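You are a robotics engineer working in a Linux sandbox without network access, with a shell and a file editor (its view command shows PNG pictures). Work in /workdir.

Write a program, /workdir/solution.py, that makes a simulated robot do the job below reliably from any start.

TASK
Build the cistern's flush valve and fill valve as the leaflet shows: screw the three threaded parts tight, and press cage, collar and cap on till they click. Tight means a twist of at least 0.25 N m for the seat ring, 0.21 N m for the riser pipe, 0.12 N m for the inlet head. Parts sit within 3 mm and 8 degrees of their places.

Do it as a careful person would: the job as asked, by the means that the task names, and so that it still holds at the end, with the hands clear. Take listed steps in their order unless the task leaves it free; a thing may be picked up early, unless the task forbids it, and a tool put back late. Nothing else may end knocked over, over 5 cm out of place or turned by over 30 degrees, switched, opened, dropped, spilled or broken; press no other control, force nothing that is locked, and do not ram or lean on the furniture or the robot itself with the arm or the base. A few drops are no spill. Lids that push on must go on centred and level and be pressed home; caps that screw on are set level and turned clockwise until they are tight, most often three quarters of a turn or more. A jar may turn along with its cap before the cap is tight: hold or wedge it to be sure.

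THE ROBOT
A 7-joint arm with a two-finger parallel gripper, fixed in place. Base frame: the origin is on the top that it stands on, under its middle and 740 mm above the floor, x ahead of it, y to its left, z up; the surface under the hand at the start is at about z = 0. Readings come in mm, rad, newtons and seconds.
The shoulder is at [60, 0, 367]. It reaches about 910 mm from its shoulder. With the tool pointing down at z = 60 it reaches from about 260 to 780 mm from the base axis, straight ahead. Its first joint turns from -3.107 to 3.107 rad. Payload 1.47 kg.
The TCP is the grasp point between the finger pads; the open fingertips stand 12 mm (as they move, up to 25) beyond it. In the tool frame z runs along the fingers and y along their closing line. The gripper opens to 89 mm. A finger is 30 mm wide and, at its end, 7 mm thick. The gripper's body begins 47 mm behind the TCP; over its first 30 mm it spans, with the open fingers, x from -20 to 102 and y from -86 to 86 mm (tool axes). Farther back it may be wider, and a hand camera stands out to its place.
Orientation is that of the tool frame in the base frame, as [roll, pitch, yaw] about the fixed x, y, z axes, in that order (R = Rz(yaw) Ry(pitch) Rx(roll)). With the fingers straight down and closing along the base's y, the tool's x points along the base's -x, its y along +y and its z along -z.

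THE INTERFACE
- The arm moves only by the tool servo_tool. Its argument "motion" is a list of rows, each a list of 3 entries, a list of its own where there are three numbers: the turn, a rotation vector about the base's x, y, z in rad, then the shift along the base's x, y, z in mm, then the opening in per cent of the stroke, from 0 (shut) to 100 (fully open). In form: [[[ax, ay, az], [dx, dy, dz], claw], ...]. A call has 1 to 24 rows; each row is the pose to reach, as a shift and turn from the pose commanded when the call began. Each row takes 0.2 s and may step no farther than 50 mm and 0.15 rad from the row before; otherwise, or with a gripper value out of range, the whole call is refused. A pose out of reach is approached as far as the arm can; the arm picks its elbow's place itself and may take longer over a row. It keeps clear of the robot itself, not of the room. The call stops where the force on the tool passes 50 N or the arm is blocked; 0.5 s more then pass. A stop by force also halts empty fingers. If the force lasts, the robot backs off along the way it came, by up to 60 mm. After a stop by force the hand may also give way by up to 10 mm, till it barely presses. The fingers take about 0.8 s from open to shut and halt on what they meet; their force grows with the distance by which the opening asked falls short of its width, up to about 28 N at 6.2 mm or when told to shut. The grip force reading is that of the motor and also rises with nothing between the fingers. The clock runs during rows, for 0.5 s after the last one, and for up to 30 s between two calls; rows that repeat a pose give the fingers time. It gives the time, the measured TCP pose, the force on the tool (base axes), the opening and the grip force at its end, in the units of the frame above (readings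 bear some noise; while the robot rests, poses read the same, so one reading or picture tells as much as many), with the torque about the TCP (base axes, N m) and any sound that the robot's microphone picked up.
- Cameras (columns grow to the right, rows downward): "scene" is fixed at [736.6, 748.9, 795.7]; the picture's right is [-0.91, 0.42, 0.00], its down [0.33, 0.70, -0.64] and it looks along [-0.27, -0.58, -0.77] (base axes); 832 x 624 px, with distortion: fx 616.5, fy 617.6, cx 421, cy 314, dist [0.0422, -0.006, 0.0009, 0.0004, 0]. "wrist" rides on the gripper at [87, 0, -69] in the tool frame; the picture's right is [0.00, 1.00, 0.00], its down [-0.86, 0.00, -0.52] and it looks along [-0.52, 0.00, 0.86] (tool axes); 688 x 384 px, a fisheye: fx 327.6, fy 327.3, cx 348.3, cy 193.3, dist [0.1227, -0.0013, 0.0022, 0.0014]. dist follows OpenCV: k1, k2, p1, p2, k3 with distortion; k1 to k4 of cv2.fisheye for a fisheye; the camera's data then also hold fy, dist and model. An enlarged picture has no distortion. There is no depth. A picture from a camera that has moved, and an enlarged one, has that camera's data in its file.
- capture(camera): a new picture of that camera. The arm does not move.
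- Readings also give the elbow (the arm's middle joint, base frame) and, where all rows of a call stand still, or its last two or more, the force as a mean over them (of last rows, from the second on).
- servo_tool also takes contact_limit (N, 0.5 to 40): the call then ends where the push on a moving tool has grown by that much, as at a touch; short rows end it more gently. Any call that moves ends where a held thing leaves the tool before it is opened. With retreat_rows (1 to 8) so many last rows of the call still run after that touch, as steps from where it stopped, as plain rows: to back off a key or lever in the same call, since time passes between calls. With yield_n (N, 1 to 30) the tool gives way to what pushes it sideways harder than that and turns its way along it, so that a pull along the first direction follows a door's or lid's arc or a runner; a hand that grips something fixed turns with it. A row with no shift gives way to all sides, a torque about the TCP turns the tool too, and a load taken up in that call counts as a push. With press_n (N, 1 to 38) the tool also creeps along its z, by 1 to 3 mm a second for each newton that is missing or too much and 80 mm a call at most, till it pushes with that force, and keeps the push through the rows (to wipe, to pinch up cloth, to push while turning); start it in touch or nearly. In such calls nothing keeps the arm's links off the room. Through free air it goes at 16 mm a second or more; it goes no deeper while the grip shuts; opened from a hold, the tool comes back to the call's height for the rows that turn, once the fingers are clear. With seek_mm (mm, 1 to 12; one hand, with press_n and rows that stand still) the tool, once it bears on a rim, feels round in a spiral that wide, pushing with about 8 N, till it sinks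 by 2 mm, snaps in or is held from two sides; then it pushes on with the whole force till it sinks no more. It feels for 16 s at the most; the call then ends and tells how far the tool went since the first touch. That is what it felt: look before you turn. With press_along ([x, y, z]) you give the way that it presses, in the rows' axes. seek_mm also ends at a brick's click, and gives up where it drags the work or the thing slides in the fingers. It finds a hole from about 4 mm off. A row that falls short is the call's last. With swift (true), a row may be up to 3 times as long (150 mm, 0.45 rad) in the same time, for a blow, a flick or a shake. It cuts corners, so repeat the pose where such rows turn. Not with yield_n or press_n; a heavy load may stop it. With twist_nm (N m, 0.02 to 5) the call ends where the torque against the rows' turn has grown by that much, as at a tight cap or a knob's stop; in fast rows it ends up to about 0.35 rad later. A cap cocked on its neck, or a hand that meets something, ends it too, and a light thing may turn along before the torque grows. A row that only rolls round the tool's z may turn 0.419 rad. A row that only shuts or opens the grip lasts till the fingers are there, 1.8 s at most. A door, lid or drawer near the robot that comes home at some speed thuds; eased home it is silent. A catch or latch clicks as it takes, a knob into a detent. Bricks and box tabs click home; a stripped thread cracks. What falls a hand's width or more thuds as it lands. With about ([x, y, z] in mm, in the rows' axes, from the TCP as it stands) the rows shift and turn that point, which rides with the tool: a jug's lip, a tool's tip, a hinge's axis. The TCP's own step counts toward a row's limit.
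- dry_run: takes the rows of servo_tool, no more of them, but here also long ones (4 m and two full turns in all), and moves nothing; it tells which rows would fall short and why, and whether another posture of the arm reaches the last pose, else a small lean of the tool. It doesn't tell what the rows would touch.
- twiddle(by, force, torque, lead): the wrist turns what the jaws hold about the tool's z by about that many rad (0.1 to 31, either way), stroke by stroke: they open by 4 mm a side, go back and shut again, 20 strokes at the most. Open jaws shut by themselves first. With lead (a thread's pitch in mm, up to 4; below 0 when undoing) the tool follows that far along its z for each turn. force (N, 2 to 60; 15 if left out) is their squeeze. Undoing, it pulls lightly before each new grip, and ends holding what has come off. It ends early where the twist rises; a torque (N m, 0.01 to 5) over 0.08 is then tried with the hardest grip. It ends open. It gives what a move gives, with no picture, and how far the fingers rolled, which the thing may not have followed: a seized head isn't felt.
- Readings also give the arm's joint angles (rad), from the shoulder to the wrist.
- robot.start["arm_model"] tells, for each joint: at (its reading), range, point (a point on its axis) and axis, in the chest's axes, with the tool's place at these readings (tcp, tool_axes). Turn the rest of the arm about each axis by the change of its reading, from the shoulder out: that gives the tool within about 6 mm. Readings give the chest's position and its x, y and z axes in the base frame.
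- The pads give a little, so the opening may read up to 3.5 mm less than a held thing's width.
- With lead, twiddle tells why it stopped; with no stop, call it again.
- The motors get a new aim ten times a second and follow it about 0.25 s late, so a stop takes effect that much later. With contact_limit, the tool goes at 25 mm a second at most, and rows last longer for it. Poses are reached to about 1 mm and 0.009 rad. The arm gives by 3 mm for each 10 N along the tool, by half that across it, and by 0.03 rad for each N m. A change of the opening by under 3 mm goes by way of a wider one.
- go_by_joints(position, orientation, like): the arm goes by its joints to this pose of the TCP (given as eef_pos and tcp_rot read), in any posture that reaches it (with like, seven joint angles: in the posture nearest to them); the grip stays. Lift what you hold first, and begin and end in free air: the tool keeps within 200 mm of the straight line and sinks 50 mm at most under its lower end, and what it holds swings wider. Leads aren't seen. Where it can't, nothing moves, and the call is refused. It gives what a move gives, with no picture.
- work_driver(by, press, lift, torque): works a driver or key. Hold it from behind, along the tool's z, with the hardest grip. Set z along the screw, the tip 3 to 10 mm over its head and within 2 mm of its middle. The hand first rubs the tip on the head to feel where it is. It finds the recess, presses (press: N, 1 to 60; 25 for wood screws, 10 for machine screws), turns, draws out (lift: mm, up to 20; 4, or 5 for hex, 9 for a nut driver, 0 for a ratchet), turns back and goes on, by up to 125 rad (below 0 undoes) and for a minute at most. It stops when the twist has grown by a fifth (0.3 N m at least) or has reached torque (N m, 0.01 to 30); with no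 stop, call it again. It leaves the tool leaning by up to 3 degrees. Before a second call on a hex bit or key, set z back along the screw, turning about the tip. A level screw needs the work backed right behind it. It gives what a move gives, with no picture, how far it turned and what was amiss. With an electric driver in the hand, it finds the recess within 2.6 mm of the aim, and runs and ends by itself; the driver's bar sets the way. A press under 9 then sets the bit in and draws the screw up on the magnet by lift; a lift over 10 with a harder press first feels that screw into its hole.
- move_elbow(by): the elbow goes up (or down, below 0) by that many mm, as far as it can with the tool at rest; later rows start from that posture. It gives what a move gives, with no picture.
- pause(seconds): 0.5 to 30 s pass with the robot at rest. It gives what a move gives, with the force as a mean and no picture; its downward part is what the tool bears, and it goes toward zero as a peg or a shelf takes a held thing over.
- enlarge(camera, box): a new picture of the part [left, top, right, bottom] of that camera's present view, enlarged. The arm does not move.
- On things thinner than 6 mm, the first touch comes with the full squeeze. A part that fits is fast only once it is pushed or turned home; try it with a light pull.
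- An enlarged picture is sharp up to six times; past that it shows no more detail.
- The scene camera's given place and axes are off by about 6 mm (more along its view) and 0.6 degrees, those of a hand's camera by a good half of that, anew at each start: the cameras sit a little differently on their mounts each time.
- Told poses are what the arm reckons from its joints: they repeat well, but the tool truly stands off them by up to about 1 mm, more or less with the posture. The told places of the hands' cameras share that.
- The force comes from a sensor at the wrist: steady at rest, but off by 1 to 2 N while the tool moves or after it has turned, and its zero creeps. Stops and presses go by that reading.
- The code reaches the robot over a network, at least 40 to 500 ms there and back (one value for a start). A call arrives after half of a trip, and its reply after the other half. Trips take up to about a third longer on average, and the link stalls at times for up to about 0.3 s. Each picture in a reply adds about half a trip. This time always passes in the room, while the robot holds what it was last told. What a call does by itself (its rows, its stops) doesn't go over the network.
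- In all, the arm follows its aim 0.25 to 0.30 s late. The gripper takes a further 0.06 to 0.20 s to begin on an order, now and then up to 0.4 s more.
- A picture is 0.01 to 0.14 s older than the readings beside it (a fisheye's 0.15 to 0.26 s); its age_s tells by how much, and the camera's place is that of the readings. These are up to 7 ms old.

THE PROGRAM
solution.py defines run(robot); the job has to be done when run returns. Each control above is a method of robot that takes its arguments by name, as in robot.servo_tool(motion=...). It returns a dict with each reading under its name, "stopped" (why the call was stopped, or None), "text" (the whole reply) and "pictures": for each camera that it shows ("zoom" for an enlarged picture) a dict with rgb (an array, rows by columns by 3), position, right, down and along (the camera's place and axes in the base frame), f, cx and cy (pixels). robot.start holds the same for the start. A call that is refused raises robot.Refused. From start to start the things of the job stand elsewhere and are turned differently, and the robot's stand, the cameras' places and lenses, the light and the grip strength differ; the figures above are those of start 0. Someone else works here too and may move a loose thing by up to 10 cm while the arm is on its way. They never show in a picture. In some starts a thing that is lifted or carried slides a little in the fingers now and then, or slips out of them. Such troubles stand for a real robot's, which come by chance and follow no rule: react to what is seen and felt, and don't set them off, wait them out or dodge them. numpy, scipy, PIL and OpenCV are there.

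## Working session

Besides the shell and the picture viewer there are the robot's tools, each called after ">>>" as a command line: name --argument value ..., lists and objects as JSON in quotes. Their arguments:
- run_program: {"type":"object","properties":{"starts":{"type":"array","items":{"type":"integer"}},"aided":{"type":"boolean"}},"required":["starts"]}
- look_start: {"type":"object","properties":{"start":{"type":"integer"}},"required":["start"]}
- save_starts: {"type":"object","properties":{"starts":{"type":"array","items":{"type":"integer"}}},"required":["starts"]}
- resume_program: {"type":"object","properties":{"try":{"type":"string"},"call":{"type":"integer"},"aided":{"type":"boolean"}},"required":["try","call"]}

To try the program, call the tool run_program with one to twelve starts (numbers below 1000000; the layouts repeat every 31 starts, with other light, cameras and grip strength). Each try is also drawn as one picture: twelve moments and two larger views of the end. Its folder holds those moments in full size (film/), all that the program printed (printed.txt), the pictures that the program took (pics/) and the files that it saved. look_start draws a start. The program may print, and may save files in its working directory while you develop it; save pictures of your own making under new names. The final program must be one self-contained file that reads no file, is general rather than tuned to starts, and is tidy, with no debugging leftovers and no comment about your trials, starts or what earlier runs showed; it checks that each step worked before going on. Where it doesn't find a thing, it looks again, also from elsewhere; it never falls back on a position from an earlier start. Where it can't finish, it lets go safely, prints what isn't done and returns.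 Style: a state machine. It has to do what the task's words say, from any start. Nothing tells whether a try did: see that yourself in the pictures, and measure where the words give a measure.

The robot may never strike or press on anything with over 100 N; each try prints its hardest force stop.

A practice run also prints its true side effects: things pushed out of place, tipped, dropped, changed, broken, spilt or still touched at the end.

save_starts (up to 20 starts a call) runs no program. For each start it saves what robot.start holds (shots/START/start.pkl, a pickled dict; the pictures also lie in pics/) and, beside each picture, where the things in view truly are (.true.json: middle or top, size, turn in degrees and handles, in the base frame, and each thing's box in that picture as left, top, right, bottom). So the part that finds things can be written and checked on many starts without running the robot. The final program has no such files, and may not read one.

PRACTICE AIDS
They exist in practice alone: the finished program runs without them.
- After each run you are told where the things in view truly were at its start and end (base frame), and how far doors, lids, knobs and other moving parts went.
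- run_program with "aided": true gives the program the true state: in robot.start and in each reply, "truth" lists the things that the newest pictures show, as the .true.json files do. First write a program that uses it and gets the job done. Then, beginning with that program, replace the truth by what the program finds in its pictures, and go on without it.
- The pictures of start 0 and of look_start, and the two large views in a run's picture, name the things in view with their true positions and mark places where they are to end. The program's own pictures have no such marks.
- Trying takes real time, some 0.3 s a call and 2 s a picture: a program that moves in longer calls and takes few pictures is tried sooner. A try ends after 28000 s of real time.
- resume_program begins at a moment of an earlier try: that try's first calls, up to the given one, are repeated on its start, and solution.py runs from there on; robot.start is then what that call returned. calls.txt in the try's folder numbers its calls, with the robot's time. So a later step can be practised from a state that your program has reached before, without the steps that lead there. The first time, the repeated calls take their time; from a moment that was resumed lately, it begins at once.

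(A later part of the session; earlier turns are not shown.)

```bash
cd /workdir; cat src/75_lookout.py
```

```text
GOOD_FIT = 0.47
SURE_FIT = 0.6
ALL_AXES = np.array([z * UP + np.sqrt(1 - z * z) * heading(2.4 * k) for k, z in enumerate(np.linspace(-0.993, 0.993, 150))])
LEAFLET_SLOPE = turn([np.radians(62), 0.0, 0.0])
SEARCH_PLACES = ((250, 0), (0, -120), (-300, 0), (450, -150), (0, 120), (-550, -150), (250, -300), (-250, -350),
                 (400, 200), (-400, 200))


def is_vivid(shape):
    """Whether the shape's colour can be told in an enlarged picture, which is exposed on its own."""
    return shape.colour not in ("white", "grey")


def by_quality(thing):
    return thing.quality


class Lookout:
    """Finds and measures the things, and tells the bench their places."""

    def __init__(self, bench):
        self.bench, self.arm, self.cameras = bench, bench.arm, Cameras(bench.arm)
        self.sightings, self.mistakes = [], []

    # The base, the leaflet and the cameras

    def spot_base(self, camera):
        """Looks for the pale base with its two stubs; tells whether it was seen."""
        view, known = self.cameras.wide(camera), self.bench.base
        centres = at_height(known.middle, 0) + level_grid(84, 14) if known else at_height(SHOULDER, 0) + level_grid(700, 14)
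        centres = centres[view.shows(view.project(centres))]
        if not len(centres):
            return False
        view.balance = view.table_balance(centres.mean(0) if known else view.meet(view.centre, 0))
        inside = np.vstack([border(106, 44, FLOOR_Z), border(85, 25, FLOOR_Z)])
        score, middle, yaw = find_panel(view, "white", inside, border(135, 75, 20), centres, np.arange(18) * np.pi / 18)
        ways = [[home_in(view, Thing.standing(shape, middle + way * offset * heading(yaw), FLOOR_Z), 20)
                 for shape, offset in STUB_OFFSETS.items()] for way in (1, -1)]
        stubs = max(ways, key=lambda pair: pair[0].quality + pair[1].quality)
        note("base", camera, score, [[s.quality for s in w] for w in ways])
        if score < 0.55 or min(stub.quality for stub in stubs) < 0.12:
            return False
        self.cameras.balances[camera] = view.balance
        self.bench.place_base(stubs)
        return True

    def spot_leaflet(self):
        def on_sheet(points):
            return points @ LEAFLET_SLOPE.T + 132 * UP

        base = self.bench.base
        _, middle, yaw = find_panel(
            self.cameras.present("scene"), "white", on_sheet(np.vstack([border(203, 141), border(170, 110)])),
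            on_sheet(border(218, 156)), at_height(base.middle + 300 * base.axes[:, 1], 0) + level_grid(200, 14),
            bearing(base.axes[:, 0]) + np.arange(-6, 7) / 10)
        note("leaflet", _, middle + 27 * heading(yaw + np.pi / 2), np.degrees(yaw))
        self.bench.leaflet = [Block(middle + 132 * UP, turn(yaw * UP) @ LEAFLET_SLOPE, (222, 158, 10)),
                              Block(middle + 125 * UP + 80 * heading(yaw + np.pi / 2), turn(yaw * UP), (222, 50, 125))]

    def spot_peg_block(self, camera, riser):
        """The riser stands on the middle one of the block's three pegs."""
        foot, known = at_height(riser.middle, 0), self.bench.peg_block
        if known and level_distance(known[0].middle, foot) < 20:
            yaw = bearing(known[0].axes[:, 0])
        else:
            yaw = find_panel(self.cameras.present(camera), "wood", border(76, 18, PEG_BLOCK_Z), border(100, 42, 7),
                             foot[None], np.arange(36) * np.pi / 36)[2]
            note("peg block", foot, np.degrees(yaw))
        self.bench.peg_block = [Block(foot + 7 * UP, turn(yaw * UP), (87, 28, 7))] + [
            Block(foot + 20 * UP + side * 58 * heading(yaw), turn(yaw * UP), (half, half, 20))
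            for side, half in ((-1, 13), (0, 7), (1, 13))]

    def sight_stubs(self, camera):
        sightings = []
        for index, stub in enumerate(self.bench.stubs):
            view = self.cameras.close_up(camera, stub, 14)
            if view:
                screens = self.arm.fingers()
                seen = fit(view, home_in(view, stub, 14, screens, False), 4.0, 0.004, screens)
                note("stub", camera, stub.shape.name, seen.top, seen.quality, view=view, things=[seen])
                if seen.quality > GOOD_FIT:
                    sightings.append((view, index, view.project(seen.middle), np.linalg.norm(seen.middle - view.eye)))
        return sightings

    def calibrate_from(self, point, roll, height, aside):
        """One more look at the stubs, which betters both their places and the hand camera's mount."""
        bench = self.bench
        bench.travel(bench.outlook(point, height, roll + np.radians([0, -15, 15, -30, 30]), aside))
        if self.sightings or self.spot_base("wrist"):
            self.sightings += self.sight_stubs("wrist")
        if self.sightings:
            bench.place_base(self.cameras.calibrate("wrist", self.sightings, bench.stubs, 20.0))

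    def calibrate_from_high(self):
        bench, side = self.bench, np.copysign(1, self.arm.roll)
        self.spot_leaflet()
        from_scene = self.sight_stubs("scene")
        self.sightings = []
        for roll, height, aside in ((2.0, 340, 70), (0.0, 205, 20), (-2.0, 205, 0)):
            self.calibrate_from(bench.base.middle, side * roll, height, aside)
        if min(sum(sighting[1] == index for sighting in self.sightings) for index in (0, 1)) < 2:
            raise Setback("the stubs of the base were not seen well enough")
        self.stand_back()
        if len(from_scene) < 2:
            from_scene = self.sight_stubs_anew_from_scene() or from_scene
        self.cameras.calibrate("scene", from_scene, bench.stubs, 0.01)
        self.spot_leaflet()

    def sight_stubs_anew_from_scene(self):
        stubs = self.bench.stubs
        sightings = self.sight_stubs("scene") if self.spot_base("scene") else []
        self.bench.place_base(stubs)
        return sightings

    def calibrate_from_near(self):
        side = np.copysign(1, self.arm.roll)
        for stub, roll in zip(self.bench.stubs, (1.3, -1.3)):
            self.calibrate_from(stub.middle, side * roll, 105, 0)

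    def stand_back(self):
        """Takes the hand high up, to where it hides least of the work from the scene camera."""
        scene, base, roll = self.cameras.present("scene"), self.bench.base, np.clip(self.arm.roll, -1.5, 1.5)
        work = scene.project(base.middle + np.outer(np.arange(-600, 601, 100), base.axes[:, 0]))
        poses = [Pose.from_polar([280, bearing(base.middle - SHOULDER) + swing, 430, roll, 0, 0])
                 for swing in (0, -0.4, 0.4, -0.8)]
        self.bench.travel(max(poses, key=lambda pose: min(
            np.linalg.norm(work - scene.project(pose.position), axis=1).min(), 170)))

    # The loose parts

    def fit_on_floors(self, view, rough, axes):
        """The best fit of a loose part near a rough place, with its axis near one of these."""
        shape, screens = rough.shape, self.arm.fingers()
        best = Thing(shape, rough.middle, rough.axis)
        for floor in self.bench.floors_near(rough):
            guesses = [Thing(shape, view.meet(view.project(rough.middle), floor + shape.depth_below_middle(axis)), axis)
                       for axis in axes]
            for guess in sorted((home_in(view, g, 20, screens, is_vivid(shape)) for g in guesses), key=by_quality)[-2:]:
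                if abs(guess.axis[2]) == 1:
                    seen = fit(view, guess, (3.0, 3.0, 0.5), 0.002, screens)
                    seen.middle, seen.axis = at_height(seen.middle, guess.middle[2]), guess.axis
                else:
                    seen = fit(view, guess, 3.0, 0.08, screens)
                best = max(best, seen, key=by_quality)
        return best.moved(max(-best.lowest, 0) * UP)

    def measure(self, view, rough):
        """The best fit of a part that stands or lies about as the rough one does, either way round."""
        shape = rough.shape
        if abs(rough.axis[2]) > np.cos(UPRIGHT):
            return self.fit_on_floors(view, rough, [UP] if shape.reversible else [UP, -UP])
        ends = [rough.axis] if shape.reversible else [rough.axis, rough.axis * [-1, -1, 1]]
        return self.fit_on_floors(view, rough, [turn(k * UP * 3 / max(shape.height, 25)) @ end
                                                for end in ends for k in range(-2, 3)])

    def measure_askew(self, view, rough):
        """The best fit of a part that may lean on something, with its axis in any direction."""
        def posed(near, axis, reach):
            return home_in(view, Thing(near.shape, near.middle, axis), reach, self.arm.fingers(), is_vivid(near.shape))

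        axes = ALL_AXES[ALL_AXES[:, 2] > (-0.1 if rough.shape.reversible else -1)]
        guesses = sorted((posed(rough, axis, 20) for axis in (rough.axis, *axes)), key=by_quality)[-8:]
        for step in (0.14, 0.1, 0.07, 0.035):
            guesses = [max(guess, *(posed(guess, frame_about(guess.axis) @ unit(UP + step * heading(k)), 4) for k in range(6)),
                           key=by_quality) for guess in guesses]
        return max((self.fit_on_floors(view, guess, [guess.axis]) for guess in sorted(guesses, key=by_quality)[-5:]),
                   key=by_quality)

    def identify(self, camera, rough):
        """Looks closely at a likely place, and notes the part of that colour which fits it best."""
        bench, view = self.bench, self.cameras.close_up(camera, rough, 16)
        if not view:
            return
        alike = [s for s in (*bench.loose, *bench.missing)
                 if s.colour == rough.shape.colour and abs(np.log(s.size / rough.shape.size)) < 0.5]
        fits = [self.measure(view, Thing(shape, rough.middle, rough.axis)) for shape in alike]
        best = max(fits, key=by_quality)
        if best.quality < SURE_FIT and rough.quality > 0.3 and camera == "wrist":
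            askew = self.measure_askew(view, rough)
            note("askew", askew.quality, askew.middle, askew.axis, askew.lowest)
            best = askew if askew.quality > max(best.quality, GOOD_FIT) + 0.06 else best
        note("identify", camera, rough.shape.name, rough.quality, [(t.shape.name, t.quality) for t in fits], best.middle, best.axis, view=view, things=[best])
        rivals = [thing.quality for thing in bench.loose.values() if thing.shape is best.shape]
        rivals += [min(thing.quality, SURE_FIT) + 0.08 for thing in self.mistakes
                   if thing.shape is best.shape and level_distance(thing.middle, best.middle) < 15]
        if best.quality > max([GOOD_FIT, *rivals]):
            bench.loose[best.shape] = best
            if best.shape is RISER and best.lean < UPRIGHT and best.lowest > PEG_BLOCK_Z / 2:
                self.spot_peg_block(camera, best)

    def look_for(self, camera, view, shape, axes, floor, near=None):
        """Searches a view for one part, anywhere on the table or where it may have been moved from near."""
        bench, before = self.bench, self.bench.loose.get(shape)

        def admit(point):
            return (bench.table.distance(point) < 30 and ROBOT_BODY[0].distance(at_height(point, 85)) > -16
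                    and (near is None or level_distance(point, near) < MEDDLING + 50)
                    and not bench.leaflet[0].hides(point[None] + 45 * UP, view.eye)[0])

        def covers(other, pixel):
            spine = view.project(np.linspace(other.foot, other.top, 9))
            return np.linalg.norm(spine - pixel, axis=1).min() < 0.5 * other.shape.radius * view.scale(other.middle)

        others = [t for t in (*bench.loose.values(), *bench.mounted.values())
                  if t.shape is not shape and t.shape.colour == shape.colour]
        found = [t for t in scan(view, shape, axes, floor, admit)
                 if t.quality > 0.2 and not any(covers(other, view.project(t.middle)) for other in others)]
        for rough in found[:3]:
            if bench.loose.get(shape) is before:
                self.identify(camera, rough)

    def look_round(self, cameras, wanted):
        """Searches for the missing parts, first standing and then fallen; tells whether the wanted ones are known."""
        views = {}
        for fallen, camera in product((False, True), cameras):
            if camera not in views:
                views[camera] = self.cameras.wide(camera)
            for shape in self.bench.missing:
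                floor = PEG_BLOCK_Z if shape is RISER and not fallen else 0.0
                self.look_for(camera, views[camera], shape, fallen_axes(shape) if fallen else [UP], floor)
            if all(shape in self.bench.loose for shape in wanted):
                return True
        return False

    def search(self, wanted):
        """Looks with both cameras, from one place after another; tells whether the wanted parts were found."""
        bench = self.bench

        def found_from_over(place, height):
            bench.travel(bench.outlook(place, height, aside=height / 3))
            return self.look_round(["wrist", "scene"], wanted)

        self.arm.set_claw(STROKE)
        if any(found_from_over(bench.last_seen[shape], 240) for shape in wanted if shape in bench.last_seen):
            return True
        self.stand_back()
        return self.look_round(["scene"], wanted) or any(
            found_from_over(bench.base.middle + bench.base.axes @ [*place, 0], 330) for place in SEARCH_PLACES)

    def refresh(self, point):
        """Sees whether the loose parts round a point are still where they were."""
        bench, view = self.bench, self.cameras.wide("wrist")
        for known in [t for t in bench.loose.values() if level_distance(t.middle, point) < 2.3 * MEDDLING]:
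            seen = home_in(view, known, 12, self.arm.fingers()) if view.shows(view.project(known.middle)) else None
            note("refresh", known.shape.name, seen and (seen.quality, seen.middle - known.middle))
            if seen and seen.quality > 0.35:
                known.middle = seen.middle
            else:
                known.quality = min(known.quality, SURE_FIT)
                self.look_for("wrist", view, known.shape, [known.axis], known.lowest, known.middle)

    def inspect(self, shape):
        """Measures a loose part under the hand, and its neighbours; forgets the part if it has gone."""
        bench = self.bench
        self.refresh(bench.loose[shape].middle)
        known = bench.loose.pop(shape)
        bench.last_seen[shape] = known.middle
        self.identify("wrist", known)
        if shape not in bench.loose:
            self.mistakes.append(known)
            raise Setback(f"the {shape.name} is not where it was")

    # The part in the hand and the parts on the valves

    def likeliest_fit(self, view, expected, others, shift_doubt, lean_doubt, screens, axes=np.eye(3)):
        """Fits a thing from where it is expected, and from those other guesses that suit the picture best."""
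        best = fit(view, expected, shift_doubt, lean_doubt, screens, axes)
        if best.quality < 0.8:
            ranked = sorted(others, key=lambda guess: -home_in(view, guess, 1, screens, False).quality)
            rival = max((fit(view, guess, shift_doubt, lean_doubt, screens, axes) for guess in ranked[:5]), key=by_quality)
            if rival.quality > best.quality + 0.04:
                return rival
        return best

    def measure_held(self):
        """Measures the part in the fingers, where it may have slid or tipped; tells whether it was seen."""
        arm = self.arm
        view = self.cameras.close_up("wrist", arm.pose.to_world(arm.held), 12)
        if not view:
            return False
        pose, pads = arm.pose, (tip_depth(arm.opening) - 8) * UP
        slid = [pose.to_world(arm.held.moved([x, 0, z]).pivoted(turn([0, pitch, 0]), pads))
                for x, z, pitch in product(range(-6, 7, 3), range(-6, 13, 3), (0, -0.06, 0.06, -0.14, 0.14, -0.3, 0.3))]
        seen = pose.to_tool(self.likeliest_fit(view, pose.to_world(arm.held), slid, (2.5, 0.5, 2.5), (0.004, 0.05, 0.004),
                                               arm.fingers(), pose.rotation))
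        note("in hand", seen.middle, seen.axis, "moved", seen.middle - arm.held.middle, seen.quality, view=view, things=[pose.to_world(seen)])
        if seen.quality > 0.4:
            arm.held = seen
        return seen.quality > 0.4

    def measure_guide(self, guide):
        """Where the hand camera sees the top of a mounted thing from here."""
        arm, view = self.arm, self.cameras.close_up("wrist", guide, 6)
        if not view:
            return guide.top
        screens = [*arm.fingers(), arm.pose.to_world(arm.held), *(t for t in self.bench.mounted.values() if t is not guide)]
        seen = fit(view, guide, (1, 1, 0.5), 0.02 if guide.shape is TUBE else 0.004, screens)
        note("guide", seen.top - guide.top, seen.axis, seen.quality, view=view, things=[seen], screens=screens)
        return seen.top if seen.quality > GOOD_FIT else guide.top

    def measure_mounted(self, expected):
        """Looks at a part that has been put on its valve; None if it is not seen there."""
        view = self.cameras.close_up("wrist", expected, 12)
        if not view:
            return None
        step, mounted = STEP_OF[expected.shape], self.bench.mounted
        screens = self.arm.fingers() + [t for t in self.bench.valve(step.stub) if t.shape is not step.part]
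        axes = [UP] + [unit(UP + 7 / step.part.height ** 1.5 * heading(k * np.pi / 3)) for k in range(6)]
        stuck = [Thing(step.part, at_height(expected.middle, z + step.part.height / 2), axis)
                 for z in np.arange(step.rest, mounted[step.guide].top[2] + 6, 3) for axis in axes]
        seen = self.likeliest_fit(view, expected, stuck, (1, 1, 3), 0.04, screens)
        coloured = home_in(view, seen, 1, screens, is_vivid(step.part)).quality
        note("mounted", seen.foot - at_height(mounted[step.stub].middle, step.rest), seen.axis, seen.quality, coloured, view=view, things=[seen], screens=screens)
        return seen if seen.quality > GOOD_FIT and coloured > 0.1 else None
```

```bash
cd /workdir; cat src/20_vision.py src/25_panels.py; cat dev/devnote.py dev/ed.py dev/lib.py
```

```text
# ---------------------------------------------------------------------------------------- seeing

# Hue (middle and half width, degrees), saturation and brightness (1 is the table's) of each paint,
# in a picture that is balanced so that the table has TABLE_COLOUR.
PAINTS = {
    "red": (2, 12, 0.48, 1.0, 0.2, 9), "orange": (19, 9, 0.67, 1.0, 0.25, 9),
    "yellow": (44, 11, 0.6, 1.0, 0.3, 9), "green": (112, 32, 0.3, 1.0, 0.12, 9),
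    "teal": (176, 22, 0.3, 1.0, 0.12, 9), "blue": (217, 17, 0.35, 1.0, 0.12, 9),
    "black": (0, 180, 0.0, 0.5, 0.0, 0.45), "grey": (0, 180, 0.0, 0.19, 0.35, 1.05),
    "white": (0, 180, 0.0, 0.22, 0.8, 9), "wood": (27, 8, 0.45, 0.8, 0.3, 9),
}
TABLE_COLOUR = np.array([165.0, 148.0, 115.0])
DIRECTIONS = 8


class View:
    """A picture with its camera. mount corrects the told place: a shift and a turn in camera axes."""

    def __init__(self, picture, mount=np.zeros(6), balance=np.ones(3)):
        self.picture, self.balance = picture, balance
        self.rgb = np.asarray(picture["rgb"], np.float32)
        self.extent = np.array(self.rgb.shape[1::-1])
        self.focal = np.array([picture["f"], picture.get("fy", picture["f"])])
        self.centre = np.array([picture["cx"], picture["cy"]])
        self.remount(mount)

    def remount(self, mount):
        axes = np.array([self.picture[name] for name in ("right", "down", "along")], float)
        self.eye = self.picture["position"] + mount[:3] @ axes
        self.axes = turn(mount[3:]) @ axes
        self.smaller = {}

    def shrunk(self, factor):
        factor = 2 ** (round(4 * np.log2(factor)) / 4)
        if factor not in self.smaller:
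            picture = dict(self.picture, rgb=cv2.resize(self.rgb, None, None, factor, factor, cv2.INTER_AREA))
            view = self.smaller[factor] = View(picture, balance=self.balance)
            view.eye, view.axes = self.eye, self.axes
            view.focal, view.centre = self.focal * factor, (self.centre + 0.5) * factor - 0.5
        return self.smaller[factor]

    def spread(self, angle):
        """How far from the picture's centre, in focal lengths, a ray at this angle falls."""
        model, k = self.picture.get("model"), self.picture.get("dist")
        if model == "fisheye":
            return angle * np.polyval([*k[::-1], 1.0], angle ** 2)
        slope = np.tan(np.minimum(angle, 1.0 if model == "radial" else 1.5))
        return slope * np.polyval([k[4], k[1], k[0], 1.0], slope ** 2) if model == "radial" else slope

    def project(self, points):
        local = (points - self.eye) @ self.axes.T
        angle = np.arctan2(np.hypot(local[..., 0], local[..., 1]), local[..., 2])
        return unit(local[..., :2]) * self.spread(angle)[..., None] * self.focal + self.centre

    def meet(self, pixels, z):
        """Where the rays of these pixels reach the height z."""
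        offset = (pixels - self.centre) / self.focal
        angles = np.linspace(0, 1.5, 1500)
        angle = np.interp(np.linalg.norm(offset, axis=-1, keepdims=True), self.spread(angles), angles)
        rays = np.concatenate([unit(offset) * np.sin(angle), np.cos(angle)], -1) @ self.axes
        return self.eye + rays * (z - self.eye[2]) / np.minimum(rays[..., 2:], -1e-3)

    def scale(self, point):
        return self.focal[0] / np.linalg.norm(point - self.eye)

    def shows(self, pixels, margin=2):
        return ((pixels >= margin) & (pixels < self.extent - 1 - margin)).all(-1)

    def sample(self, image, points):
        """The image's values at these points; NaN outside the picture."""
        pixels = self.project(points)
        column, row = np.moveaxis(np.clip(pixels.round().astype(int), 0, self.extent - 1), -1, 0)
        values = image[row, column].astype(float)
        values[~self.shows(pixels)] = np.nan
        return values

    def table_balance(self, point):
        """The gains that give the table round this point its usual hue."""
        grid = np.mgrid[-240:241:8, -240:241:8, 0:1].reshape(3, -1).T + at_height(point, 0)
        colours = self.sample(cv2.blur(self.rgb, (3, 3)), grid) + 1.0
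        tints = np.log(colours / colours[:, 1:2])[np.isfinite(colours[:, 0])]
        usual = np.median(tints, 0)
        for _ in range(4):
            off = np.linalg.norm(tints - usual, axis=1)
            usual = np.median(tints[off <= np.median(off)], 0)
        return TABLE_COLOUR / TABLE_COLOUR[1] / np.exp(usual)

    @cached_property
    def hsv(self):
        hue, saturation, value = cv2.split(cv2.cvtColor(
            cv2.GaussianBlur(self.rgb, (0, 0), 0.7) * self.balance.astype(np.float32), cv2.COLOR_RGB2HSV))
        table = (np.abs(hue - 40) < 12) & (np.abs(saturation - 0.31) < 0.07)
        return hue, saturation, value / max(np.median(value[table] if table.mean() > 0.05 else value), 1.0)

    def paint(self, colour):
        middle, width, dull, vivid, dark, bright = PAINTS[colour]
        hue, saturation, value = self.hsv
        return ((np.abs((hue - middle + 180) % 360 - 180) <= width) & (saturation >= dull)
                & (saturation <= vivid) & (value >= dark) & (value <= bright)).astype(np.float32)

    @cached_property
    def gradients(self):
        smooth = cv2.GaussianBlur(np.log(self.rgb + 25), (0, 0), 0.9)
        return cv2.Sobel(smooth, cv2.CV_32F, 1, 0) / 8, cv2.Sobel(smooth, cv2.CV_32F, 0, 1) / 8

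    @cached_property
    def edge_maps(self):
        """For each direction of an edge's normal, how surely such an edge passes each pixel."""
        gx, gy = self.gradients
        cosine, sine = (gx * gx - gy * gy).sum(2), 2 * (gx * gy).sum(2)
        strength = np.hypot(cosine, sine) ** 0.5
        ridge = strength / (cv2.dilate(strength, np.ones((3, 3), np.uint8)) + 1e-6)
        sure = np.clip((strength - 0.01) / 0.03, 0, 1) * np.clip(2 * ridge - 0.5, 0, 1)
        doubled = np.arctan2(sine, cosine)
        return [sure * np.clip(1.7 - np.abs(wrap(doubled - 2 * np.pi * k / DIRECTIONS)) * 1.6, 0, 1)
                for k in range(DIRECTIONS)]

    def outline(self, thing, spacing, screens=()):
        """The thing's visible edges: points, their pixels and their normals in the picture."""
        points, tangents = thing.edges(self.eye, spacing)
        for screen in screens:
            seen = ~screen.hides(points, self.eye)
            points, tangents = points[seen], tangents[seen]
        pixels = self.project(points)
        return points, pixels, unit(self.project(points + 0.02 * tangents) - pixels)[:, ::-1] * [1, -1]

    def silhouette(self, thing):
        """Pixels that the thing covers, and pixels just beside it."""
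        radii, heights = thing.shape.section.T[..., None]
        rims = self.project(thing.revolve(radii, heights, np.linspace(0, 2 * np.pi, 17))).reshape(-1, 17, 2)
        rims = np.clip(rims, -100, self.extent + 100)
        corner = rims.min((0, 1)).astype(int) - 8
        rims = ((rims - corner) * 16).astype(np.int32)
        mask = np.zeros(rims.max((0, 1))[::-1] // 16 + 8, np.uint8)
        for rim, following in zip(rims, np.roll(rims, -1, 0)):
            for quad in np.stack([rim[:-1], rim[1:], following[1:], following[:-1]], 1):
                cv2.fillConvexPoly(mask, quad, 1, cv2.LINE_8, 4)
        beside = cv2.dilate(mask, np.ones((9, 9), np.uint8)) - cv2.dilate(mask, np.ones((3, 3), np.uint8))
        groups = [np.argwhere(m)[:, ::-1] + corner for m in (mask, beside)]
        return [g[(np.arange(60) * 0.618 % 1 * len(g)).astype(int)] for g in groups]

    def nearest_edges(self, pixels, normals, reach):
        """How far along its normal each pixel has an edge, and whether it has one."""
        offsets = np.arange(-np.ceil(reach) - 1, np.ceil(reach) + 1.1, 0.5)
        places = (pixels[:, None] + offsets[:, None] * normals[:, None]).astype(np.float32)
        gx, gy = (cv2.remap(g, places, None, cv2.INTER_LINEAR) for g in self.gradients)
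        nx, ny = normals.T[..., None, None]
        strength = np.linalg.norm(gx * nx + gy * ny, axis=2)
        before, here, after = strength[:, :-4], strength[:, 2:-2], strength[:, 4:]
        peak = ((here > strength[:, 1:-3]) & (here >= strength[:, 3:-1]) & (here > 0.018)
                & (here > 2.5 * np.linalg.norm(gx * ny - gy * nx, axis=2)[:, 2:-2]))
        exact = offsets[2:-2] + np.clip((before - after) / (2 * (before - 2 * here + after) - 1e-9), -0.5, 0.5)
        best = (peak * np.sqrt(here) * np.exp(-(1.5 * exact / reach) ** 2)).argmax(1)
        return exact[np.arange(len(best)), best], peak.any(1)


def slide_template(view, thing, reach, screens=(), paint=None):
    """Slides the thing's picture by up to reach pixels; returns the best score and its shift."""
    scale = view.scale(thing.middle)
    _, pixels, normals = view.outline(thing, max(2.0 / scale, thing.shape.size / 40), screens)
    if len(pixels) < 8:
        return 0.0, np.zeros(2)
    side = 2 * reach + 1

    def mean_over(images, places):
        total = np.zeros((side, side), np.float32)
        for image, (left, top) in zip(images, places.round().astype(int) - reach):
            window = image[max(top, 0):max(top + side, 0), max(left, 0):max(left + side, 0)]
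            row, column = max(-top, 0), max(-left, 0)
            total[row:row + window.shape[0], column:column + window.shape[1]] += window
        return total / len(places)

    bins = (np.arctan2(normals[:, 1], normals[:, 0]) / np.pi * DIRECTIONS).round().astype(int) % DIRECTIONS
    score = mean_over([view.edge_maps[k] for k in bins], pixels)
    if paint is not None:
        inside, beside = (mean_over([paint] * len(group), group) for group in view.silhouette(thing))
        score *= np.clip(inside * 1.8, 0, 1) * (1 - 0.5 * beside)
    row, column = np.unravel_index(cv2.GaussianBlur(score, (0, 0), 0.7).argmax(), score.shape)
    return float(score[row, column]), np.array([column, row], float) - reach


def fallen_axes(shape):
    """The ways in which the axis of a part that has fallen over may point."""
    count = 72 if shape.height > 80 else 24
    slopes = shape.lying_slopes() + ([0.7, 1.1] if shape.height < 22 else [])
    lying = [heading(angle) * np.cos(slope) + UP * np.sin(slope)
             for slope in slopes for angle in np.linspace(0, 2 * np.pi, count, False)]
    return lying if shape.reversible else lying + [-UP]


def scan(view, shape, axes, floor=0.0, admit=lambda point: True, cell=48):
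    """The likeliest places of a shape on a level surface, anywhere in the view, the best first."""
    paint = view.paint(shape.colour)
    cover = cv2.boxFilter(paint, -1, (cell + 16, cell + 16), normalize=False)
    pixels = np.mgrid[cell // 3:view.extent[0]:cell, cell // 3:view.extent[1]:cell].reshape(2, -1).T
    found = []
    for pixel, point in zip(pixels, view.meet(pixels, shape.radius)):
        painted = cover[pixel[1], pixel[0]]
        if not admit(point) or not 40 * view.scale(point) ** 2 < painted:
            continue
        tries = []
        for axis in axes:
            z = floor + shape.depth_below_middle(axis)
            score, shift = slide_template(view, Thing(shape, view.meet(pixel, z), axis), cell // 2 + 2, paint=paint)
            tries.append(Thing(shape, view.meet(pixel + shift, z), axis, score))
        for thing in sorted(tries, key=lambda t: -t.quality)[:3]:
            if thing.quality > 0.12:
                score, shift = slide_template(view, thing, 4, paint=paint)
                middle = view.meet(view.project(thing.middle) + shift, thing.middle[2])
                found.append(Thing(shape, middle, thing.axis, score))
    distinct = []
    for thing in sorted(found, key=lambda t: -t.quality):
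        if admit(thing.middle) and all(level_distance(thing.middle, t.middle) > shape.size / 2 for t in distinct):
            distinct.append(thing)
    return distinct


def home_in(view, thing, reach, screens=(), by_colour=True):
    """Shifts a thing on its level, by up to reach mm, to where it suits the picture best."""
    small = view.shrunk(min(1.0, max(70 / thing.shape.size, 1.0) / view.scale(thing.middle)))
    paint = small.paint(thing.shape.colour) if by_colour else None
    score, shift = slide_template(small, thing, int(reach * small.scale(thing.middle)) + 1, screens, paint)
    return Thing(thing.shape, small.meet(small.project(thing.middle) + shift, thing.middle[2]), thing.axis, score)


def edge_pairs(view, thing, reach, screens=()):
    """The thing's edge points that have a picture edge within reach mm, with that edge and its normal;
    and the share of all its edge points that lie right on one."""
    scale = view.scale(thing.middle)
    points, pixels, normals = view.outline(thing, max(1.5 / scale, thing.shape.radius / 14), screens)
    total, shown = len(points), view.shows(pixels)
    points, pixels, normals = points[shown], pixels[shown], normals[shown]
    if len(points) < 12:
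        return points[:0], pixels[:0], normals[:0], 0.0
    offsets, found = view.nearest_edges(pixels, normals, max(reach * scale, 1.5))
    share = (found & (np.abs(offsets) < max(0.2 * scale, 0.8))).sum() / max(len(points), 0.7 * total)
    return points[found], (pixels + offsets[:, None] * normals)[found], normals[found], float(share)


def softened(errors):
    """Residuals whose squares grow only logarithmically, so that stray edges count for little."""
    return np.sign(errors) * np.sqrt(np.log1p(errors ** 2))


def fit(view, start, shift_doubt, lean_doubt, screens=(), axes=np.eye(3)):
    """Fits a thing to the picture's edges. The doubts tell how far it may be from the start along and
    about the given axes."""
    doubts = np.concatenate([np.broadcast_to(shift_doubt, 3), np.broadcast_to(lean_doubt, 3)])
    thing, scale = start, view.scale(start.middle)
    for reach in (2.0, 1.2, 0.7, 0.4, 0.3):
        points, edges, normals, _ = edge_pairs(view, thing, reach, screens)
        if len(points) < 12:
            return Thing(start.shape, start.middle, start.axis)
        noise = max(0.3 * reach, 0.4 / scale)
        weight = np.sqrt(60 / max(len(points), 60))
        offset = np.concatenate([(thing.middle - start.middle) @ axes, np.cross(start.axis, thing.axis) @ axes])

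        def residuals(x):
            step = x * doubts
            moved = (points - thing.middle) @ turn(axes @ step[3:]).T + thing.middle + axes @ step[:3]
            errors = ((view.project(moved) - edges) * normals).sum(1) / scale
            return np.concatenate([weight * softened(errors / noise), x + offset / doubts])

        step = least_squares(residuals, np.zeros(6), method="lm", max_nfev=80).x * doubts
        thing = Thing(thing.shape, thing.middle + axes @ step[:3], turn(axes @ step[3:]) @ thing.axis)
    thing.quality = edge_pairs(view, thing, 0.3, screens)[3]
    return thing


def find_panel(view, colour, inside, outside, centres, yaws):
    """Place and turn of a flat thing: its paint shows at the points inside, and not at those outside."""
    paint = cv2.GaussianBlur(view.paint(colour), (0, 0), 1.5)
    weights = np.concatenate([np.full(len(inside), 1 / len(inside)), np.full(len(outside), -1 / len(outside))])
    pattern = np.vstack([inside, outside])
    best = (-np.inf, None, None)
    for step in (5.0, 1.5, None):
        for yaw in yaws:
            scores = np.nan_to_num(view.sample(paint, centres[:, None] + pattern @ turn(yaw * UP).T), nan=0.4) @ weights
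            best = max(best, (scores.max(), centres[scores.argmax()], yaw), key=lambda entry: entry[0])
        if step:
            centres, yaws = best[1] + level_grid(4 * step, step), best[2] + np.arange(-4, 5) * step / 150
    return best


def level_grid(reach, step):
    return np.mgrid[-reach:reach + 0.01:step, -reach:reach + 0.01:step, 0:1].reshape(3, -1).T


def border(half_length, half_width, z=0.0):
    """Points round a level rectangle."""
    run = np.linspace(-0.9, 0.9, 10)
    return np.array([(x * half_length, y * half_width, z)
                     for side in (-1, 1) for t in run for x, y in ((t, side), (side, t))])




import os, pickle, time
_N = [0]; _ARM = []; _T0 = time.time()
def _fmt(a):
    if isinstance(a, np.ndarray): return '[' + ' '.join(f'{x:.3f}' if np.abs(a).max() <= 1.0001 else f'{x:.2f}'.rstrip('0').rstrip('.') for x in a.ravel()) + ']'
    if isinstance(a, (list, tuple)): return '(' + ', '.join(_fmt(x) for x in a) + ')'
    if isinstance(a, (float, np.floating)): return f'{a:.2f}'
    return str(a)
def _named():
    d = {('shape', s.name): s for s in PARTS + [OUTLET, INLET]}
    d.update({('step', s.part.name): s for s in STEPS}); d.update({('state', s.name): s for s in State})
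    d.update({('cls', c.__name__): c for c in (Thing, Block, Pose, Grip, Job, Arm, Bench, Lookout, Cameras, View)})
    return d
def _enc(o, names):
    if id(o) in names: return ('@', names[id(o)])
    if isinstance(o, (Thing, Block, Pose, Grip)): return ('#', type(o).__name__, {k: _enc(v, names) for k, v in vars(o).items()})
    if isinstance(o, dict): return ('d', isinstance(o, Counter), [(_enc(k, names), _enc(v, names)) for k, v in o.items()])
    if isinstance(o, list): return ('l', [_enc(v, names) for v in o])
    if isinstance(o, tuple): return ('t', [_enc(v, names) for v in o])
    return ('v', o)
def _dec(e, N):
    if e[0] == '@': return N[e[1]]
    if e[0] == '#':
        o = object.__new__(N['cls', e[1]]); o.__dict__.update({k: _dec(v, N) for k, v in e[2].items()}); return o
    if e[0] == 'd':
        d = {_dec(k, N): _dec(v, N) for k, v in e[2]}; return Counter(d) if e[1] else d
    if e[0] == 'l': return [_dec(v, N) for v in e[1]]
    if e[0] == 't': return tuple(_dec(v, N) for v in e[1])
    return e[1]
def _owners(job): return dict(job=job, arm=job.arm, bench=job.bench, cameras=job.lookout.cameras)
def _save(job, state):
    names = {id(v): k for k, v in _named().items()}
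    data = {n: {k: v for k, v in vars(o).items() if k not in ('robot', 'arm', 'bench', 'lookout', 'reply', 'latest') and not callable(v)} for n, o in _owners(job).items()}
    data['cameras']['latest'] = {c: (dict(p, rgb=p['rgb'].shape), pose) for c, (p, pose) in job.lookout.cameras.latest.items()}
    with open('states.pkl', 'ab') as f: pickle.dump((job.robot.n, state.name, _enc(data, names)), f)
def note(*args, view=None, things=(), screens=(), job=None, state=None):
    tag = ''
    if job is not None and hasattr(job.robot, 'n'):
        _save(job, state); tag = f'call {job.robot.n} real {time.time() - _T0:.0f} cpu {time.process_time():.0f}'
    if view is not None:
        _N[0] += 1; tag = f' <n{_N[0]:03d}>'
        im = np.clip(view.rgb, 0, 255).astype(np.uint8)[..., ::-1].copy()
        for t in things:
            if t is not None:
                for u in view.outline(t, max(1.0, 5 / view.scale(t.middle)), screens)[1]:
                    if np.abs(u).max() < 5000: cv2.circle(im, tuple(int(x) for x in np.round(u * 16)), 18, (255, 0, 255), -1, cv2.LINE_AA, 4)
        cv2.imwrite(f'n{_N[0]:03d}.jpg', im)
    print(f"{_ARM[0].reply['clock'] if _ARM else 0:6.1f}", *[_fmt(a) for a in args], tag)
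class Logged:
    """dev: counts and logs calls"""
    def __init__(self, robot, first=0):
        self._r, self.n, self.start, self.Refused = robot, first, robot.start, robot.Refused
        self._f = open('log.txt', 'w')
    def __getattr__(self, name):
        def call(**a):
            self.n += 1
            b = {k: v for k, v in a.items() if k != 'motion'}
            if 'motion' in a: b['rows'] = len(a['motion']); b['last'] = _fmt([np.array(a['motion'][-1][0]), np.array(a['motion'][-1][1]), a['motion'][-1][2]])
            try:
                r = getattr(self._r, name)(**a)
            except Exception as e:
                _print(self.n, name, b, 'REFUSED', e, file=self._f, flush=True); raise
            _print(self.n, name, b, '->', r.get('heard', '') if name in ('enlarge', 'capture') else ' | '.join(l for l in r['text'].splitlines() if not l.startswith('chest')), file=self._f, flush=True)
            return r
        return call
def short(arm): return ' | '.join(l for l in arm.reply['text'].splitlines() if not l.startswith(('chest','elbow','joint','clock','tcp_rot'))).replace('; the commanded pose is now the measured one', '')[:230]
import builtins
_print = builtins.print
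def run(robot):
    global print
    trace = open('trace.txt', 'w')
    def print(*a):
        _print(*a, file=trace, flush=True)
        if str(a[0]).startswith(('Setback', 'Not done', 'Both')) or 'nowhere' in str(a[0]): _print(f"{_ARM[0].reply['clock']:.0f}", *a)
    resume = globals().get('RESUME')
    job = Job(Logged(robot, resume[0] if resume else 0)); _ARM.append(job.arm)
    state = State.DECIDE
    if resume:
        data = _dec(resume[2], _named()); state = State[resume[1]]
        data['cameras']['latest'] = {c: (dict(p, rgb=np.zeros(p['rgb'], np.uint8)), pose) for c, (p, pose) in data['cameras']['latest'].items()}
        for n, o in _owners(job).items(): vars(o).update(data[n])
        job.visits[state] -= 1
    if 'hook' in globals(): state = hook(job) or state
    job.run(state)
def sub(f, *pairs):
    p='/workdir/src/'+[x for x in __import__('os').listdir('/workdir/src') if x.startswith(f)][0]; s=open(p).read()
    for a,b in zip(pairs[::2],pairs[1::2]):
        assert s.count(a)==1, (s.count(a), a)
        s=s.replace(a,b)
    open(p,'w').write(s)
def between(f, start, end, new):
    p='/workdir/src/'+[x for x in __import__('os').listdir('/workdir/src') if x.startswith(f)][0]; s=open(p).read()
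    assert s.count(start)==1, (s.count(start), start)
    i=s.index(start); j=s.index(end,i+1) if end else len(s)
    open(p,'w').write(s[:i]+new+s[j:])
import sys,json,pickle,time,glob,os
os.environ['OPENBLAS_NUM_THREADS']='1'
sys.path.insert(0,'/workdir/dev')
for _f in sorted(glob.glob('/workdir/src/*.py')): exec(compile(open(_f).read(),_f,'exec'))
from mont import mont
from PIL import Image
np.set_printoptions(suppress=True,precision=3,linewidth=170)
def shot(s):
    st=pickle.load(open(f'/workdir/shots/{s}/start.pkl','rb')); T={}
    for c in('scene','wrist'): T.update({t['name']:t for t in json.load(open(f'/workdir/shots/{s}/pics/000_{c}.true.json'))['things']})
    return st,T
def loadpic(path):
    p=json.load(open(path[:-4]+'.json')); p={k:(np.array(v) if isinstance(v,list) else v) for k,v in p.items()}; p['rgb']=np.array(Image.open(path).convert('RGB')); return p
def draw(v,things,screens=()):
    im=np.clip(v.rgb,0,255).astype(np.uint8).copy()
    for t in things:
        for u in v.outline(t,1.0,screens)[1]: cv2.circle(im,tuple(int(x) for x in np.round(u*16)),14,(255,0,255),-1,cv2.LINE_AA,4)
    return Image.fromarray(im)
def rectify(v,c,z,half,res):
    g=np.arange(-half,half,res); P=np.stack(np.meshgrid(g+c[0],-g+c[1],[z]),-1)[:,:,0]
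    return cv2.remap(v.rgb,v.project(P).astype(np.float32),None,cv2.INTER_LINEAR)
def note(*a,**k): pass
def load_state(run,call,state=None):
    src=open('/workdir/dev/devnote.py').read(); g=globals()
    exec(src[src.index('def _named'):src.index('def _save')],g)
    d=sorted(glob.glob(f'/workdir/runs/{run}*'))[0]; f=open(d+'/states.pkl','rb'); best=None
    while True:
        try: e=pickle.load(f)
        except EOFError: break
        if e[0]==call and (best is None or e[1]==state): best=e
    class R:
        start=dict(eef_pos=[500,0,300],tcp_rot=[3.14,0,0],opening=88,**{'joint angles':[0]*7}); Refused=KeyError
    job=Job(R); data=_dec(best[2],_named())
    data['cameras']['latest']={c:(dict(p,rgb=np.zeros(p['rgb'],np.uint8)),pose) for c,(p,pose) in data['cameras']['latest'].items()}
    for n,o in _owners(job).items(): vars(o).update(data[n])
    return job
def replay(run,state_call,pic_call,camera='wrist'):
    import re
    J=load_state(run,state_call); d=sorted(glob.glob(f'/workdir/runs/{run}*'))[0]
    for l in open(d+'/log.txt'):
        if int(l.split()[0])>pic_call: break
        if 'eef_pos' in l:
            J.arm.reply={k:json.loads(re.search(k+r': ([^|]*)',l).group(1)) for k in ('eef_pos','tcp_rot','opening','joint angles')}
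    v=J.lookout.cameras.view(camera,loadpic(sorted(glob.glob(f'{d}/pics/*.png'),key=lambda f:int(f.split('/')[-1].split('_')[0]))[2+[int(l.split()[0]) for l in open(d+'/log.txt') if l.split()[1] in('enlarge','capture')].index(pic_call)]))
    if J.bench.base: J.bench.place_base(J.bench.stubs)
    return J,v
```

```bash
cd /workdir; ls runs | tail -15; for s in 77 84 89; do echo == $s; awk '/===== PICK head cap/{f=1} f' runs/026_start$s/trace.txt | grep -v refresh | cut -c1-220 | tail -40; done
```

```text
025_start4
025_start6
025_start8
026_start68
026_start69
026_start70
026_start75
026_start77
026_start79
026_start80
026_start82
026_start84
026_start86
026_start89
026_start90
== 77
 762.6 ===== PICK head cap head cap call 527 real 1356 cpu 120
 762.6 grip ([391.05 -1.42 27.78 0 0 0], 0.00, 0.00, False, 60.00, 57, -11.20) 
 771.7 identify wrist head cap 0.60 ((head cap, 0.85)) [119.61 -386.35 10.5] [0.000 0.000 1.000]  <n090>
 771.7 grip ([390.92 -1.42 27.78 0 0 0], 0.00, 0.00, False, 60.00, 57, -19.20) 
 776.9 gripped 40.90 41 27.70 (-0.10, -0.20, 0.00) [0.193 -0.049 0.216] 
 778.3 ===== DECIDE head cap head cap call 538 real 1370 cpu 121
 778.3 ===== MOUNT head cap head cap call 538 real 1370 cpu 121
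 785.2 in hand [-0.89 0.28 16.54] [0.011 0.001 -1.000] moved [-0.781 0.280 -0.955] 0.83  <n091>
 785.2 guide [0.54 0.35 1.2] [0.005 0.000 1.000] 0.81  <n092>
 791.5 lowered [0.24 0.06 8.45] -0.50 True (-1.00, 0.10, -0.40) {'snap': 2, 'pop': 0} 
 793.9 lowered [0.74 -0.14 8.65] -0.50 True (-0.40, 0.20, 0.70) {'snap': 2, 'pop': 0} 
 796.4 lowered [0.68 0.15 8.55] -0.50 True (-0.30, 0.00, 0.60) {'snap': 2, 'pop': 0} 
 799.0 lowered [0.4 0.24 7.76] -0.50 True (-0.70, 0.10, -0.10) {'snap': 2, 'pop': 0} 
Setback: the head cap did not go on.
 800.2 ===== RECOVER head cap head cap call 554 real 1404 cpu 121
 803.6 ===== DECIDE head cap head cap call 556 real 1408 cpu 121
 803.6 ===== MOUNT head cap head cap call 556 real 1408 cpu 121
 807.5 in hand [-0.61 0.39 16.83] [0.024 0.000 -1.000] moved [0.287 0.111 0.286] 0.86  <n093>
 807.5 guide [0.510 0.203 0.806] [0.004 -0.000 1.000] 0.83  <n094>
 815.1 lowered [0.07 -0.06 2.16] -0.50 True (-0.10, -0.10, 0.30) {'snap': 2, 'pop': 0} 
 817.7 ===== CHECK head cap head cap call 566 real 1428 cpu 122
 818.8 mounted [0.44 -0.03 1.77] [0.004 -0.005 1.000] 0.95 0.91  <n095>
 818.8 ===== PRESS head cap head cap call 568 real 1430 cpu 122
 825.0 pressed head cap 18 [0.447 -0.452 0.236] eef_pos: [402.8, 5.9, 232.2] | ft_force: [0.0, -0.1, 0.9] | wrist_torque: [-0.03, 0.02, 0.0] | opening: 13.9 | grasp_force: 0.1 | heard: snap | stopped in row 21: the force
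 826.2 ===== CHECK head cap head cap call 571 real 1438 cpu 122
 827.3 mounted [0.025 0.020 0.861] [0.004 -0.005 1.000] 0.89 0.91  <n096>
The head cap is in place.
 827.3 ===== DECIDE () head cap call 573 real 1440 cpu 123
 827.3 ===== FINISH () head cap call 573 real 1440 cpu 123
Both valves are built.
== 84
 978.6 ===== PICK head cap head cap call 621 real 1549 cpu 125
 978.6 grip ([220.85 -1.69 27.78 0 0 0], 0.00, 0.00, False, 27.28, 57, -11.20) 
 989.2 identify wrist head cap 0.86 ((head cap, 0.92)) [34.96 -219.46 10.5] [0.000 0.000 1.000]  <n101>
 989.2 grip ([220.89 -1.68 27.78 0 0 0], 0.00, 0.00, False, 27.33, 57, -19.20) 
 995.6 gripped 40.90 41 24.70 (-0.10, -0.10, 0.30) [0.636 0.262 0.316] 
 997.2 ===== DECIDE head cap head cap call 633 real 1563 cpu 125
 997.2 ===== MOUNT head cap head cap call 633 real 1563 cpu 125
1006.0 in hand [-0.38 -0.87 17.04] [0.007 -0.003 -1.000] moved [-0.697 -0.870 -0.563] 0.84  <n102>
1006.0 guide [0.37 0.15 1.03] [0.003 0.003 1.000] 0.82  <n103>
1012.9 lowered [0.57 -0.03 7.97] -0.50 True (-0.10, 0.10, -0.30) {'snap': 3, 'pop': 1} 
1017.8 lowered [0.63 -0.39 7.06] -0.50 True (0.00, 0.10, -0.20) {'snap': 3, 'pop': 1} 
1020.1 lowered [1.13 -0.29 7.16] -0.50 True (-0.30, 0.20, 0.40) {'snap': 3, 'pop': 1} 
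1022.9 lowered [1.9 -0.2 7.26] -0.50 True (-0.30, -0.10, 0.50) {'snap': 3, 'pop': 1} 
Setback: the head cap did not go on.
1024.3 ===== RECOVER head cap head cap call 649 real 1603 cpu 126
1028.2 ===== DECIDE head cap head cap call 651 real 1607 cpu 126
1028.2 ===== MOUNT head cap head cap call 651 real 1607 cpu 126
1032.4 in hand [-0.03 0.07 17.29] [0.103 0.006 -0.995] moved [0.357 0.944 0.250] 0.93  <n104>
1032.4 guide [0.583 -0.269 0.963] [-0.000 -0.003 1.000] 0.87  <n105>
1040.8 lowered [0.16 -0.12 7.51] -0.50 True (-0.40, 0.60, -0.10) {'snap': 3, 'pop': 1} 
1043.4 lowered [0.63 0.32 7.6] -0.50 True (-0.20, 0.20, 0.30) {'snap': 3, 'pop': 1} 
1046.1 lowered [0.59 0.33 7.4] -0.50 True (-0.50, 0.00, 0.70) {'snap': 3, 'pop': 1} 
1049.6 lowered [0.26 0.41 1.7] -0.50 True (-0.70, -0.40, 0.60) {'snap': 3, 'pop': 1} 
1052.9 ===== CHECK head cap head cap call 667 real 1641 cpu 128
1054.1 mounted [0.81 0.28 1.65] [0.005 -0.000 1.000] 0.99 0.91  <n106>
1054.1 ===== PRESS head cap head cap call 669 real 1643 cpu 128
1060.8 pressed head cap 18 [0.736 0.487 0.336] eef_pos: [332.0, 8.1, 232.3] | ft_force: [-0.6, 0.4, 1.1] | wrist_torque: [-0.02, -0.02, 0.0] | opening: 13.6 | grasp_force: 0.1 | heard: snap | stopped in row 20: the force
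1062.1 ===== CHECK head cap head cap call 672 real 1650 cpu 128
1063.3 mounted [0.512 0.078 0.357] [0.004 -0.002 1.000] 0.97 0.93  <n107>
The head cap is in place.
1063.3 ===== DECIDE () head cap call 674 real 1652 cpu 129
1063.3 ===== FINISH () head cap call 674 real 1652 cpu 129
Both valves are built.
== 89
 840.6 ===== PICK head cap head cap call 565 real 1465 cpu 131
 840.6 grip ([207.96 -1 27.78 -0.52 0 0], 0.00, 0.00, False, 18.65, 57, -10.15) 
 847.3 identify wrist head cap 0.79 ((head cap, 0.86)) [174.31 -175 10.5] [0.000 0.000 1.000]  <n095>
 847.3 grip ([209.03 -0.99 27.78 -0.52 0 0], 0.00, 0.00, False, 19.25, 57, -18.15) 
 852.1 gripped 40.50 41 28.20 (0.00, 0.00, 0.10) [0.290 0.003 -0.484] 
 853.5 ===== DECIDE head cap head cap call 576 real 1477 cpu 131
 853.5 ===== MOUNT head cap head cap call 576 real 1477 cpu 131
 858.9 in hand [1.47 -0.4 15.98] [0.006 -0.000 -1.000] moved [1.5 -0.4 -0.82] 0.83  <n096>
 858.9 guide [0.393 0.099 0.893] [0.004 -0.000 1.000] 0.86  <n097>
 866.2 lowered [-0.12 0.31 1.62] -0.50 True (0.00, -0.40, 1.00) {'snap': 2, 'pop': 0} 
 868.6 ===== CHECK head cap head cap call 586 real 1497 cpu 132
 869.7 mounted [0.54 0.42 1.62] [0.004 -0.001 1.000] 0.93 0.93  <n098>
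The head cap is in place.
 869.7 ===== DECIDE () head cap call 588 real 1500 cpu 132
 869.7 ===== FINISH () head cap call 588 real 1500 cpu 132
Both valves are built.
```

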